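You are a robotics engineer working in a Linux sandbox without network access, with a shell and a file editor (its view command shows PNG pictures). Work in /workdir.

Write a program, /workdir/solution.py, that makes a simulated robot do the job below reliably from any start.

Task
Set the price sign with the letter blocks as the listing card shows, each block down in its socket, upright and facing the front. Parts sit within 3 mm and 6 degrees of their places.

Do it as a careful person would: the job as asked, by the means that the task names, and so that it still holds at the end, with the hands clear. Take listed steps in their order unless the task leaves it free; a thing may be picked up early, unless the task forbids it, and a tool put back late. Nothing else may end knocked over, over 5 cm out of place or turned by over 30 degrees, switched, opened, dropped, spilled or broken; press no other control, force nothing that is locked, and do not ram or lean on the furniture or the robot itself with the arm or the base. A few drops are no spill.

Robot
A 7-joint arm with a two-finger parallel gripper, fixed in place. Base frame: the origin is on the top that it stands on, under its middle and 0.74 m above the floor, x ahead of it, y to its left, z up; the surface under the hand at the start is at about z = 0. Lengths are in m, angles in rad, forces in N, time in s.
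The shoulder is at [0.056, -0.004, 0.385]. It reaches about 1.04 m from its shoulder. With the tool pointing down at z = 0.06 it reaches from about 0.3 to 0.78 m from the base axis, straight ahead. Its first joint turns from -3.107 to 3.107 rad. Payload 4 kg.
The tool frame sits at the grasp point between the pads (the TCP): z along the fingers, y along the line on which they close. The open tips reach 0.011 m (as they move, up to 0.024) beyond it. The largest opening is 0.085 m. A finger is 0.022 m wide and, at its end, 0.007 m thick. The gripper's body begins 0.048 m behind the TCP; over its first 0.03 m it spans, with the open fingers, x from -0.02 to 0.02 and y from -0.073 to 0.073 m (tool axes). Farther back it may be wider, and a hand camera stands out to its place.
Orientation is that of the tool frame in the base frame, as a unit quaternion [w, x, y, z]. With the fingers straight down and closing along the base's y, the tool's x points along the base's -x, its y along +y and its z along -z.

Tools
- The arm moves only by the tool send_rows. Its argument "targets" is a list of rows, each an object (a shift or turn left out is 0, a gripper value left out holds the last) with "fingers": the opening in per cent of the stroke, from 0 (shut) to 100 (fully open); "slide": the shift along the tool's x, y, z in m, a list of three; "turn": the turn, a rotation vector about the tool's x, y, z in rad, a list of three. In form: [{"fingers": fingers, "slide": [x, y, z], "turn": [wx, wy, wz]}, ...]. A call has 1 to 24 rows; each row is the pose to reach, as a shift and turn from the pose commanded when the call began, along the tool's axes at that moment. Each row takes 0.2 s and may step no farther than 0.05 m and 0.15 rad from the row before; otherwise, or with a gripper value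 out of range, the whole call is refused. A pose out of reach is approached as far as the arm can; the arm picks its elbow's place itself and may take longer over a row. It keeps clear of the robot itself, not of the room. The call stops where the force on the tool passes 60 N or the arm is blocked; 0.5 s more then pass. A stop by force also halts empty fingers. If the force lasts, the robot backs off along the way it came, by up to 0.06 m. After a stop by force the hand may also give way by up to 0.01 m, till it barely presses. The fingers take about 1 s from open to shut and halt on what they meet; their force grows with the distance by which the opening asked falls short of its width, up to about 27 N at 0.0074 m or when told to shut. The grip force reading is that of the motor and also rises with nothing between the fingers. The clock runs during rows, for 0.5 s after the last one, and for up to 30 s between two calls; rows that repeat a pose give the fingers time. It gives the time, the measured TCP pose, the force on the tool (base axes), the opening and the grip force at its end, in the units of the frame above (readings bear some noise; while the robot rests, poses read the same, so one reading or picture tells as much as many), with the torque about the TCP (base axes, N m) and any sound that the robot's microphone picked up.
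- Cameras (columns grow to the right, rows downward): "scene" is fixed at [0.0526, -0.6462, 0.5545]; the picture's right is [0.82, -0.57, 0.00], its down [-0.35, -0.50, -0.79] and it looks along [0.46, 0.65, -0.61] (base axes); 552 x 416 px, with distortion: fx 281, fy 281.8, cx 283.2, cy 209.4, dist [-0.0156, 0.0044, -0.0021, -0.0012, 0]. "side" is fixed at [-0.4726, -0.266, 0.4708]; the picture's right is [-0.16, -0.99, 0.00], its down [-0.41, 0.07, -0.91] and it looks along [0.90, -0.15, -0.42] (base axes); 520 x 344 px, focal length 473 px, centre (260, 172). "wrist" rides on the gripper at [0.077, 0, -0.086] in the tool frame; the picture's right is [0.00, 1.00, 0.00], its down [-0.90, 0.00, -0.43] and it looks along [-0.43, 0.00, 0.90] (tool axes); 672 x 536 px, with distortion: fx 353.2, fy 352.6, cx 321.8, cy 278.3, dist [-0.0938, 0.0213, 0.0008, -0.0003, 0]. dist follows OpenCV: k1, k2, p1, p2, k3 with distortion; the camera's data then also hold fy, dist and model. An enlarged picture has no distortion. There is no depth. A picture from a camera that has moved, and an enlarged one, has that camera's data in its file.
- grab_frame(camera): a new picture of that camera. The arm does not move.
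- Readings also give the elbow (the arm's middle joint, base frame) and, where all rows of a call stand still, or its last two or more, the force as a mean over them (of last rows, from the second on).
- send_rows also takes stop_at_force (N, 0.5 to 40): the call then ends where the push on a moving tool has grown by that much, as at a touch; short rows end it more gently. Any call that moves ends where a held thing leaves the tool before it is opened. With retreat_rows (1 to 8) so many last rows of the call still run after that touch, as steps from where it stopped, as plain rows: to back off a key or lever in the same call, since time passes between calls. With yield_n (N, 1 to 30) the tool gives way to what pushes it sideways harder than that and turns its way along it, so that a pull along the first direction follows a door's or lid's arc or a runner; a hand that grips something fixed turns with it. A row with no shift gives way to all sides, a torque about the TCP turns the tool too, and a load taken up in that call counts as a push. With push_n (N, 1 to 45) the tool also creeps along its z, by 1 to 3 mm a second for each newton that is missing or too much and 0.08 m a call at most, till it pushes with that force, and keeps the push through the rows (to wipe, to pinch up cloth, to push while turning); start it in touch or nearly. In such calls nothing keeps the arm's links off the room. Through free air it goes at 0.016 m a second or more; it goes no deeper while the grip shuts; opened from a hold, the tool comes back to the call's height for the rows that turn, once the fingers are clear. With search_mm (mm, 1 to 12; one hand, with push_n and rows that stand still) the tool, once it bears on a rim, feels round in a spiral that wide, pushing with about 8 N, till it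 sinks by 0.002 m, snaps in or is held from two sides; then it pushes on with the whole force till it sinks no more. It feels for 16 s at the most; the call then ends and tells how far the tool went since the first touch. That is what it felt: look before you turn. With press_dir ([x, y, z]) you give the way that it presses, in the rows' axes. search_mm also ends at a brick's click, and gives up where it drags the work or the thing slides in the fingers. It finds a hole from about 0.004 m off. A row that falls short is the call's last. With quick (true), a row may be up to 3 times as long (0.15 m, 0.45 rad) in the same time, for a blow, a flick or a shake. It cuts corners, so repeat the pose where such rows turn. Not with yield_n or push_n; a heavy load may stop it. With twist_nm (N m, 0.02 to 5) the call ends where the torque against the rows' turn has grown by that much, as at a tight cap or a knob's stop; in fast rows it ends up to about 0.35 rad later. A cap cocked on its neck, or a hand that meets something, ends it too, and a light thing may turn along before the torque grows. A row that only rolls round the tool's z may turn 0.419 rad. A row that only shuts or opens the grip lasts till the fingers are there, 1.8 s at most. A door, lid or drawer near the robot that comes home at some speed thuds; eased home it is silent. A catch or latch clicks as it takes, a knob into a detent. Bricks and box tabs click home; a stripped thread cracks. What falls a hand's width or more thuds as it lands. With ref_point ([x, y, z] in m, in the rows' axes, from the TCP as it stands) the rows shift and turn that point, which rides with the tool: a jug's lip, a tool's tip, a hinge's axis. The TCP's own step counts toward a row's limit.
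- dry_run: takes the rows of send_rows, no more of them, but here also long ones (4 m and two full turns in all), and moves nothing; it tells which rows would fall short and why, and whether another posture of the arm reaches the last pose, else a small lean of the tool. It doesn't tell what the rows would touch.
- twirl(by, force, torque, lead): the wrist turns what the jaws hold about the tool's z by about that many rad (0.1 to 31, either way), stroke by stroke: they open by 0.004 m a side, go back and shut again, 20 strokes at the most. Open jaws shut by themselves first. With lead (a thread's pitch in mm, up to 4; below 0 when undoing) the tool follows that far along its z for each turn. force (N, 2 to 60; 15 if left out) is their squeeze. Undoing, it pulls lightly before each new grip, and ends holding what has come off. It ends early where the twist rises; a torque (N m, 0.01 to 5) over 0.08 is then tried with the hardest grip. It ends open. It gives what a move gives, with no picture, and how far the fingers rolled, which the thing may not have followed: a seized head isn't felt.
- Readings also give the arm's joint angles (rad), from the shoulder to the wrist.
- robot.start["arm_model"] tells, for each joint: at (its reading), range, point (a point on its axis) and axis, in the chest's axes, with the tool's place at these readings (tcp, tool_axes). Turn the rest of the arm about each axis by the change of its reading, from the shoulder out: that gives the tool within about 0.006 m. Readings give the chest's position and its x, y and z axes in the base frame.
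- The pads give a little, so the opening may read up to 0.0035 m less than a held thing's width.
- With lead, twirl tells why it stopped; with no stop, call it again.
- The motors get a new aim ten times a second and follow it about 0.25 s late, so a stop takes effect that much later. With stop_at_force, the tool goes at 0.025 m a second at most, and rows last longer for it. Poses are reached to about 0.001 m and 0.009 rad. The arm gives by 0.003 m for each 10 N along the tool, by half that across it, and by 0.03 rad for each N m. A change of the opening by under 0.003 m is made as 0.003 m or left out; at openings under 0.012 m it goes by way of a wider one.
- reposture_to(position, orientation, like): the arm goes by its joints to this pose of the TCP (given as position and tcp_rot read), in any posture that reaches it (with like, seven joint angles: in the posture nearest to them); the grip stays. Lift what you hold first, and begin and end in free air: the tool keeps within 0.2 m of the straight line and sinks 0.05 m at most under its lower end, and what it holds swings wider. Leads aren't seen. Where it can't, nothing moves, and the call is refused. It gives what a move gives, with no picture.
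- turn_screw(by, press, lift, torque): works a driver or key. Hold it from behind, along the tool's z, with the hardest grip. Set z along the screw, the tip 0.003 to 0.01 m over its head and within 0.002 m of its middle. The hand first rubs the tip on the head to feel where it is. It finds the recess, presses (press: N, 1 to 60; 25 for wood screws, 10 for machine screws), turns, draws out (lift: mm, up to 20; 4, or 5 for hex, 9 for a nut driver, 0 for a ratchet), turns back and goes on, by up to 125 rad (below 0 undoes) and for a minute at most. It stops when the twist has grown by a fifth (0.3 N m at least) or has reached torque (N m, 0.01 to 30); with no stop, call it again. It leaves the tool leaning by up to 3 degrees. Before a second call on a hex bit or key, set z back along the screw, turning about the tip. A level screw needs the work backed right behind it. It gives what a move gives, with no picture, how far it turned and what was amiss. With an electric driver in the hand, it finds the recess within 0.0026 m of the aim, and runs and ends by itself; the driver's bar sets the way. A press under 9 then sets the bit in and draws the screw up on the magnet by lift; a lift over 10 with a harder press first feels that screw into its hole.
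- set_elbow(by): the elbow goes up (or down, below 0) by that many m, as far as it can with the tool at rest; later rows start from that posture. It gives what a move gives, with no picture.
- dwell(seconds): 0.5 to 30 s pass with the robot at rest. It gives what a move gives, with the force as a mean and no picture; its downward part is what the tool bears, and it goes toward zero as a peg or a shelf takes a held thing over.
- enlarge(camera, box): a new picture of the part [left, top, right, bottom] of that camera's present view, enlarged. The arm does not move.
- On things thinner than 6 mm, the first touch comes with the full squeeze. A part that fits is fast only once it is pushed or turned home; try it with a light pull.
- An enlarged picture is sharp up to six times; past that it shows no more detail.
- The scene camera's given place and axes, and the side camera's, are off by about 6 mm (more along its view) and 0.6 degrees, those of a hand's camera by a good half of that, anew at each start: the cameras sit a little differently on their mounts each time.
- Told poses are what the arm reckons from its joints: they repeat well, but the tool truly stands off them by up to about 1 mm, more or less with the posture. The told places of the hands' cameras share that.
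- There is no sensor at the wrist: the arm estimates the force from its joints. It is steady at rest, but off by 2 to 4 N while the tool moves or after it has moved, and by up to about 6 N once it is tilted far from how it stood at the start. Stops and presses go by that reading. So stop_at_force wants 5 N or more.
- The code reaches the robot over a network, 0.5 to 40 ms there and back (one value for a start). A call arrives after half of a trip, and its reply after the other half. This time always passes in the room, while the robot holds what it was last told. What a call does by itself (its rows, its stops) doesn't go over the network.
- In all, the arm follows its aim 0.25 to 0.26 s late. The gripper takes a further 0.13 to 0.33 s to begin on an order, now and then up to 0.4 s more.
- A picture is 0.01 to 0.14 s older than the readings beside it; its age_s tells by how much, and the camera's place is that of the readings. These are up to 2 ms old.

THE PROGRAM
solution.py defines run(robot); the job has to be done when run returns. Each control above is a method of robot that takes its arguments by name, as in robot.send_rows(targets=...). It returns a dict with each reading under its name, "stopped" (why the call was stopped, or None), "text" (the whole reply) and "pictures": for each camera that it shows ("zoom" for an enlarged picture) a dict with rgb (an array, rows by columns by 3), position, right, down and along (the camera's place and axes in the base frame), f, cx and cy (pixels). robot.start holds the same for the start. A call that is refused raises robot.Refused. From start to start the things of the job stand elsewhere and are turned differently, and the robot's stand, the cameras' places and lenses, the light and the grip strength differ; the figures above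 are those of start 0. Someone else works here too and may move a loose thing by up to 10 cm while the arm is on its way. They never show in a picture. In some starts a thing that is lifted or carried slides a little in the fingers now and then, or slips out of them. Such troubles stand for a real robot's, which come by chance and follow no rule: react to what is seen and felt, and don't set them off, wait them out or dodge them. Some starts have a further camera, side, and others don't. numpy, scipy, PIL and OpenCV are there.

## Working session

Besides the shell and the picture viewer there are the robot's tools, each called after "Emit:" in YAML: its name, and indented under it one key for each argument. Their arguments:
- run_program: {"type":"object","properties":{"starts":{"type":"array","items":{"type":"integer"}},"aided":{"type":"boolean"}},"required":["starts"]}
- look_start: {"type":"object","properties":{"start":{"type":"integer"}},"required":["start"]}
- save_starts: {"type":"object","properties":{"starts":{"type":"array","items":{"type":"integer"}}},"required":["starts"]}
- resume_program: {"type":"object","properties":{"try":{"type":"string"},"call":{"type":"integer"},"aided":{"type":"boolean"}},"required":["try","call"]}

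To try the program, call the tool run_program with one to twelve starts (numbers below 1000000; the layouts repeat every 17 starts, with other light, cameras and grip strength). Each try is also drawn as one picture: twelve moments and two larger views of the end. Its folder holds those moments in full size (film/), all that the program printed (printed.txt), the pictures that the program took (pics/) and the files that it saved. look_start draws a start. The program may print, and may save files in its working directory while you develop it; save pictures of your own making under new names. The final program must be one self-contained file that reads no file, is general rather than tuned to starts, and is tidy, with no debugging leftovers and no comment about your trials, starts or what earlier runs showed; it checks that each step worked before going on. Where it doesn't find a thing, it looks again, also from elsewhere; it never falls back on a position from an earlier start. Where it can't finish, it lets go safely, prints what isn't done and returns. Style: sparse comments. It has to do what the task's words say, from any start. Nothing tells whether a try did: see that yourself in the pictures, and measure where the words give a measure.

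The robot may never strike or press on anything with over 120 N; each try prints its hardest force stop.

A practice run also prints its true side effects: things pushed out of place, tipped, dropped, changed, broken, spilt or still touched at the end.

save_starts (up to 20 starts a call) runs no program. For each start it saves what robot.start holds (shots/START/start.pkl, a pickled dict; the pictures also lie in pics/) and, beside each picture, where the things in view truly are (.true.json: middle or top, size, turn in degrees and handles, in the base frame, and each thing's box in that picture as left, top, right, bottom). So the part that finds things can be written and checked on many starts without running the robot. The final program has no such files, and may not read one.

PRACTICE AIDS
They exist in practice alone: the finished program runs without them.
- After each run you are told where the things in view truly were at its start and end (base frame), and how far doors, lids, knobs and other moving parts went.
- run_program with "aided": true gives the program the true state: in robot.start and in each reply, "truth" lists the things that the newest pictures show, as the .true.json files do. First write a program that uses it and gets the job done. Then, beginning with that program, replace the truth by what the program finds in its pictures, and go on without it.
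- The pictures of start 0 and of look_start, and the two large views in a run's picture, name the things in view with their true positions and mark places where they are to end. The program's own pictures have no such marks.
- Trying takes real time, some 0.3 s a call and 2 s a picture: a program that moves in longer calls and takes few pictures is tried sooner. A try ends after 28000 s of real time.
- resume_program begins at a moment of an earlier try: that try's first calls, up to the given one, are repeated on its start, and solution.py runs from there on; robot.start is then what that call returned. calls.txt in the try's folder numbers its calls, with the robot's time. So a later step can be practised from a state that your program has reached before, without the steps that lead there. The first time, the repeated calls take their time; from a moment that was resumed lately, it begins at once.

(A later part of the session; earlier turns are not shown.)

View /workdir/runs/032_start307/film.png

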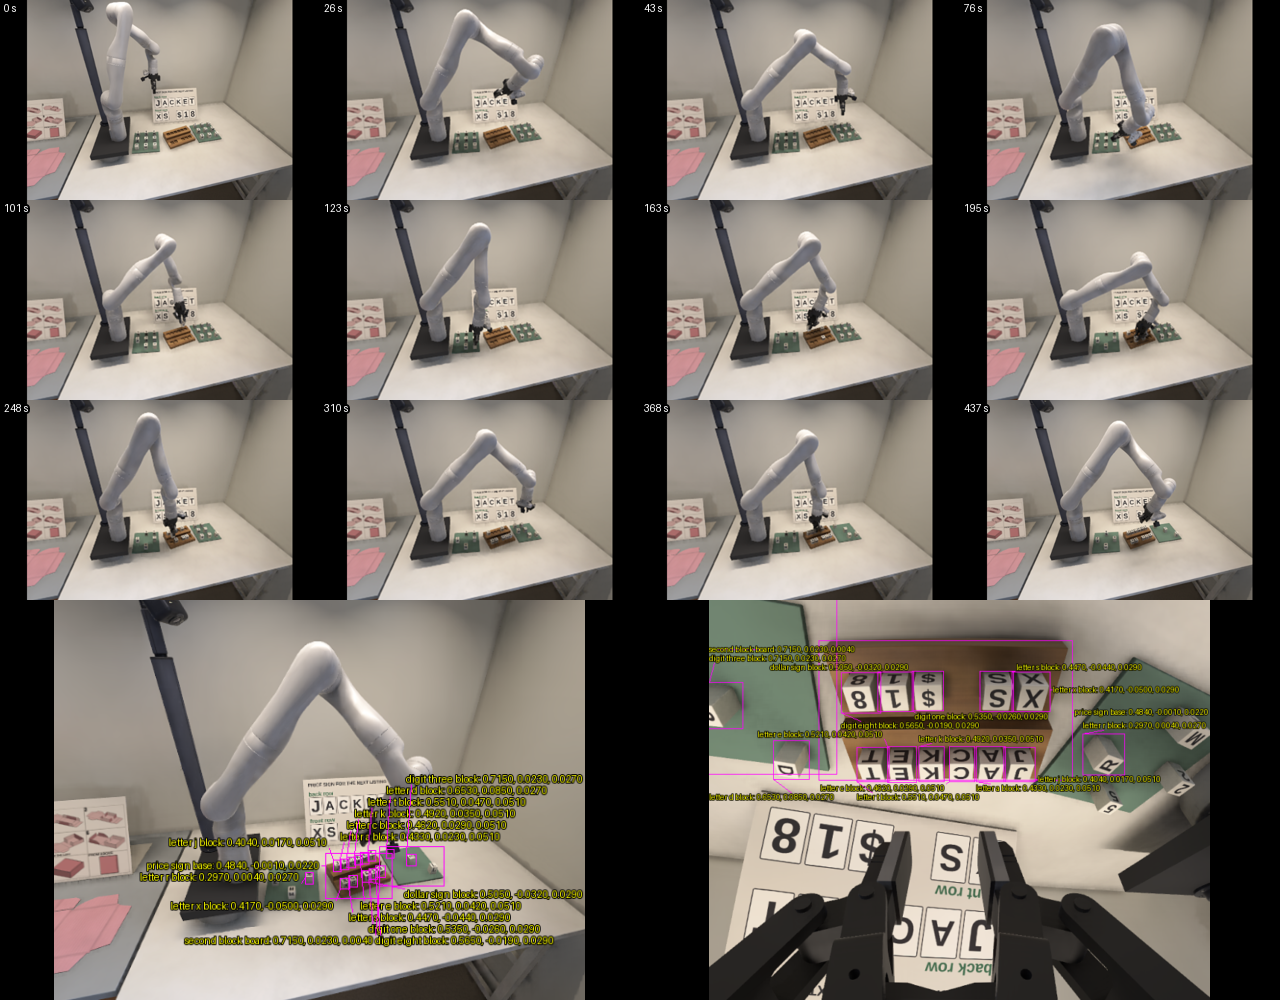

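```bash
cd /workdir; ls runs/032_start307; grep -il "thud\|left the tool" runs/032_*/calls.txt; grep -i -n "thud\|left the tool" runs/032_*/calls.txt | cut -c1-250 | head; tail -3 runs/032_start307/calls.txt | cut -c1-250; cmp solution.py /tmp/solution_032.py && echo same
```

```text
calls.txt
film
film.png
pics
printed.txt
solution.py
275 435.3 s send_rows
276 437.0 s send_rows
277 437.1 s enlarge
same
```

```bash
cd /workdir; cat > /tmp/meas.py <<'E'
import numpy as np
# start: sign x y turn | J A C K E T X S $ 1 8 as x y turn (mm, deg); all heights were 51 (back) and 29 (front)
D='''306 308 -373 -42|275 -298 -42,298 -318 -42,319 -338 -42,342 -358 -42,364 -378 -41,387 -399 -42,229 -348 -42,252 -369 -42,297 -409 -42,319 -429 -43,341 -449 -42
307 484 -1 12|404 17 12,433 23 12,462 29 12,492 35 12,521 42 12,551 47 12,417 -50 12,447 -44 11,505 -32 12,535 -26 12,565 -19 12
308 474 -21 -1|399 15 -2,430 15 -1,459 13 -2,490 13 -1,519 13 -1,549 12 -2,398 -53 -1,428 -53 -2,488 -55 -1,518 -56 -1,548 -56 -2
309 484 -20 9|405 1 9,434 7 10,463 11 9,494 16 10,523 20 9,553 26 9,416 -65 9,446 -61 9,504 -51 9,534 -46 10,563 -42 9
310 474 -39 2|397 -9 1,428 -7 3,457 -6 3,488 -5 2,517 -3 2,548 -2 2,400 -77 2,430 -75 3,490 -73 2,520 -72 3,550 -71 2
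311 473 5 6|396 32 5,426 35 5,455 37 6,485 41 6,515 43 5,545 46 5,402 -35 5,432 -33 5,492 -27 5,522 -24 6,552 -21 6
312 480 22 0|405 55 0,435 55 0,465 55 1,495 56 0,525 56 0,555 56 0,405 -13 0,435 -13 1,496 -12 1,526 -12 1,556 -11 0
313 472 -11 -9|403 35 -9,432 30 -9,462 25 -9,492 21 -9,522 16 -10,552 12 -10,393 -33 -9,422 -37 -9,481 -46 -9,511 -51 -10,541 -56 -8
314 478 -32 -14|414 19 -14,443 12 -14,472 5 -14,501 -3 -14,529 -10 -14,558 -16 -14,397 -46 -14,426 -54 -13,484 -68 -14,514 -75 -15,543 -83 -14
315 491 -41 -3|418 -2 -3,448 -4 -3,478 -6 -3,508 -7 -3,537 -9 -4,568 -10 -3,414 -71 -4,444 -72 -3,504 -76 -3,534 -77 -3,564 -79 -3
316 466 -9 3|390 22 2,420 24 3,450 25 4,479 26 2,510 27 3,540 29 2,393 -46 3,423 -44 3,482 -42 2,513 -41 3,542 -39 2
317 483 -36 -6|412 6 -5,442 3 -7,472 -1 -7,501 -4 -6,531 -8 -6,562 -11 -6,405 -62 -6,434 -65 -6,494 -72 -6,524 -75 -6,554 -78 -7
318 477 -22 -9|409 23 -9,438 18 -9,467 14 -8,497 9 -9,527 4 -10,556 0 -9,397 -44 -9,427 -49 -9,487 -58 -9,517 -63 -9,546 -67 -9
319 482 12 5|404 39 5,435 42 5,464 44 5,494 47 5,524 49 5,553 52 5,410 -29 5,440 -26 4,499 -20 5,530 -18 6,559 -16 5
320 491 -18 -3|419 19 -3,449 18 -3,479 16 -3,509 15 -3,539 13 -3,569 12 -3,414 -49 -3,444 -50 -3,504 -53 -3,534 -55 -3,565 -57 -3
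321 475 17 -9|407 63 -9,436 58 -9,466 53 -9,496 49 -9,525 44 -9,555 39 -9,396 -4 -9,426 -9 -9,485 -19 -10,515 -24 -9,544 -28 -11
322 478 -5 -5|406 35 -6,437 33 -5,466 29 -4,496 27 -5,526 25 -5,556 22 -5,400 -33 -5,430 -35 -5,490 -41 -5,520 -43 -5,550 -46 -5'''
seats=np.array([(c-2.5)*30+34j for c in range(6)]+[(c-2.5)*30-34j for c in (0,1,3,4,5)])
for l in D.split('\n'):
    h,b=l.split('|'); s,x,y,a=map(int,h.split()); B=np.array([list(map(int,t.split())) for t in b.split(',')])
    e=np.abs(B[:,0]+1j*B[:,1]-(x+1j*y+seats*np.exp(1j*np.radians(a))))
    print(s,'max off %.1f mm, max turn %d deg'%(e.max(),np.abs(B[:,2]-a).max()))
E
python3 /tmp/meas.py; cmp solution.py runs/033_start319/solution.py && cmp solution.py runs/032_start306/solution.py && echo "final file = tried file"
```

```text
306 max off 1.2 mm, max turn 1 deg
307 max off 1.1 mm, max turn 1 deg
308 max off 1.3 mm, max turn 1 deg
309 max off 1.2 mm, max turn 1 deg
310 max off 1.6 mm, max turn 1 deg
311 max off 1.7 mm, max turn 1 deg
312 max off 1.4 mm, max turn 1 deg
313 max off 1.3 mm, max turn 1 deg
314 max off 1.5 mm, max turn 1 deg
315 max off 1.1 mm, max turn 1 deg
316 max off 1.6 mm, max turn 1 deg
317 max off 1.3 mm, max turn 1 deg
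318 max off 1.0 mm, max turn 1 deg
319 max off 1.1 mm, max turn 1 deg
320 max off 1.4 mm, max turn 0 deg
321 max off 1.2 mm, max turn 2 deg
322 max off 1.2 mm, max turn 1 deg
final file = tried file
```

View /workdir/runs/033_start319/film.png

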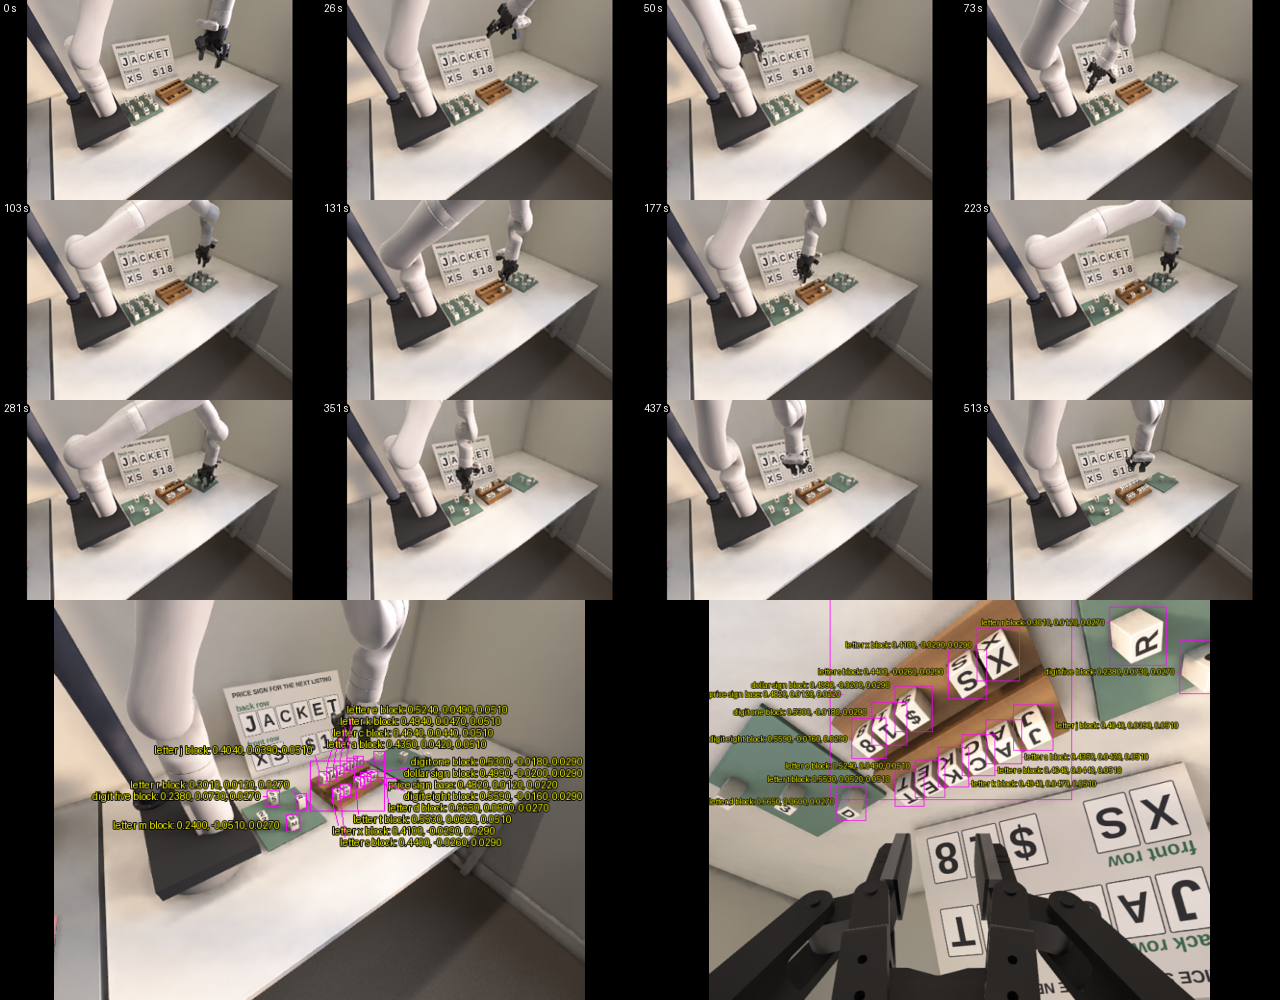

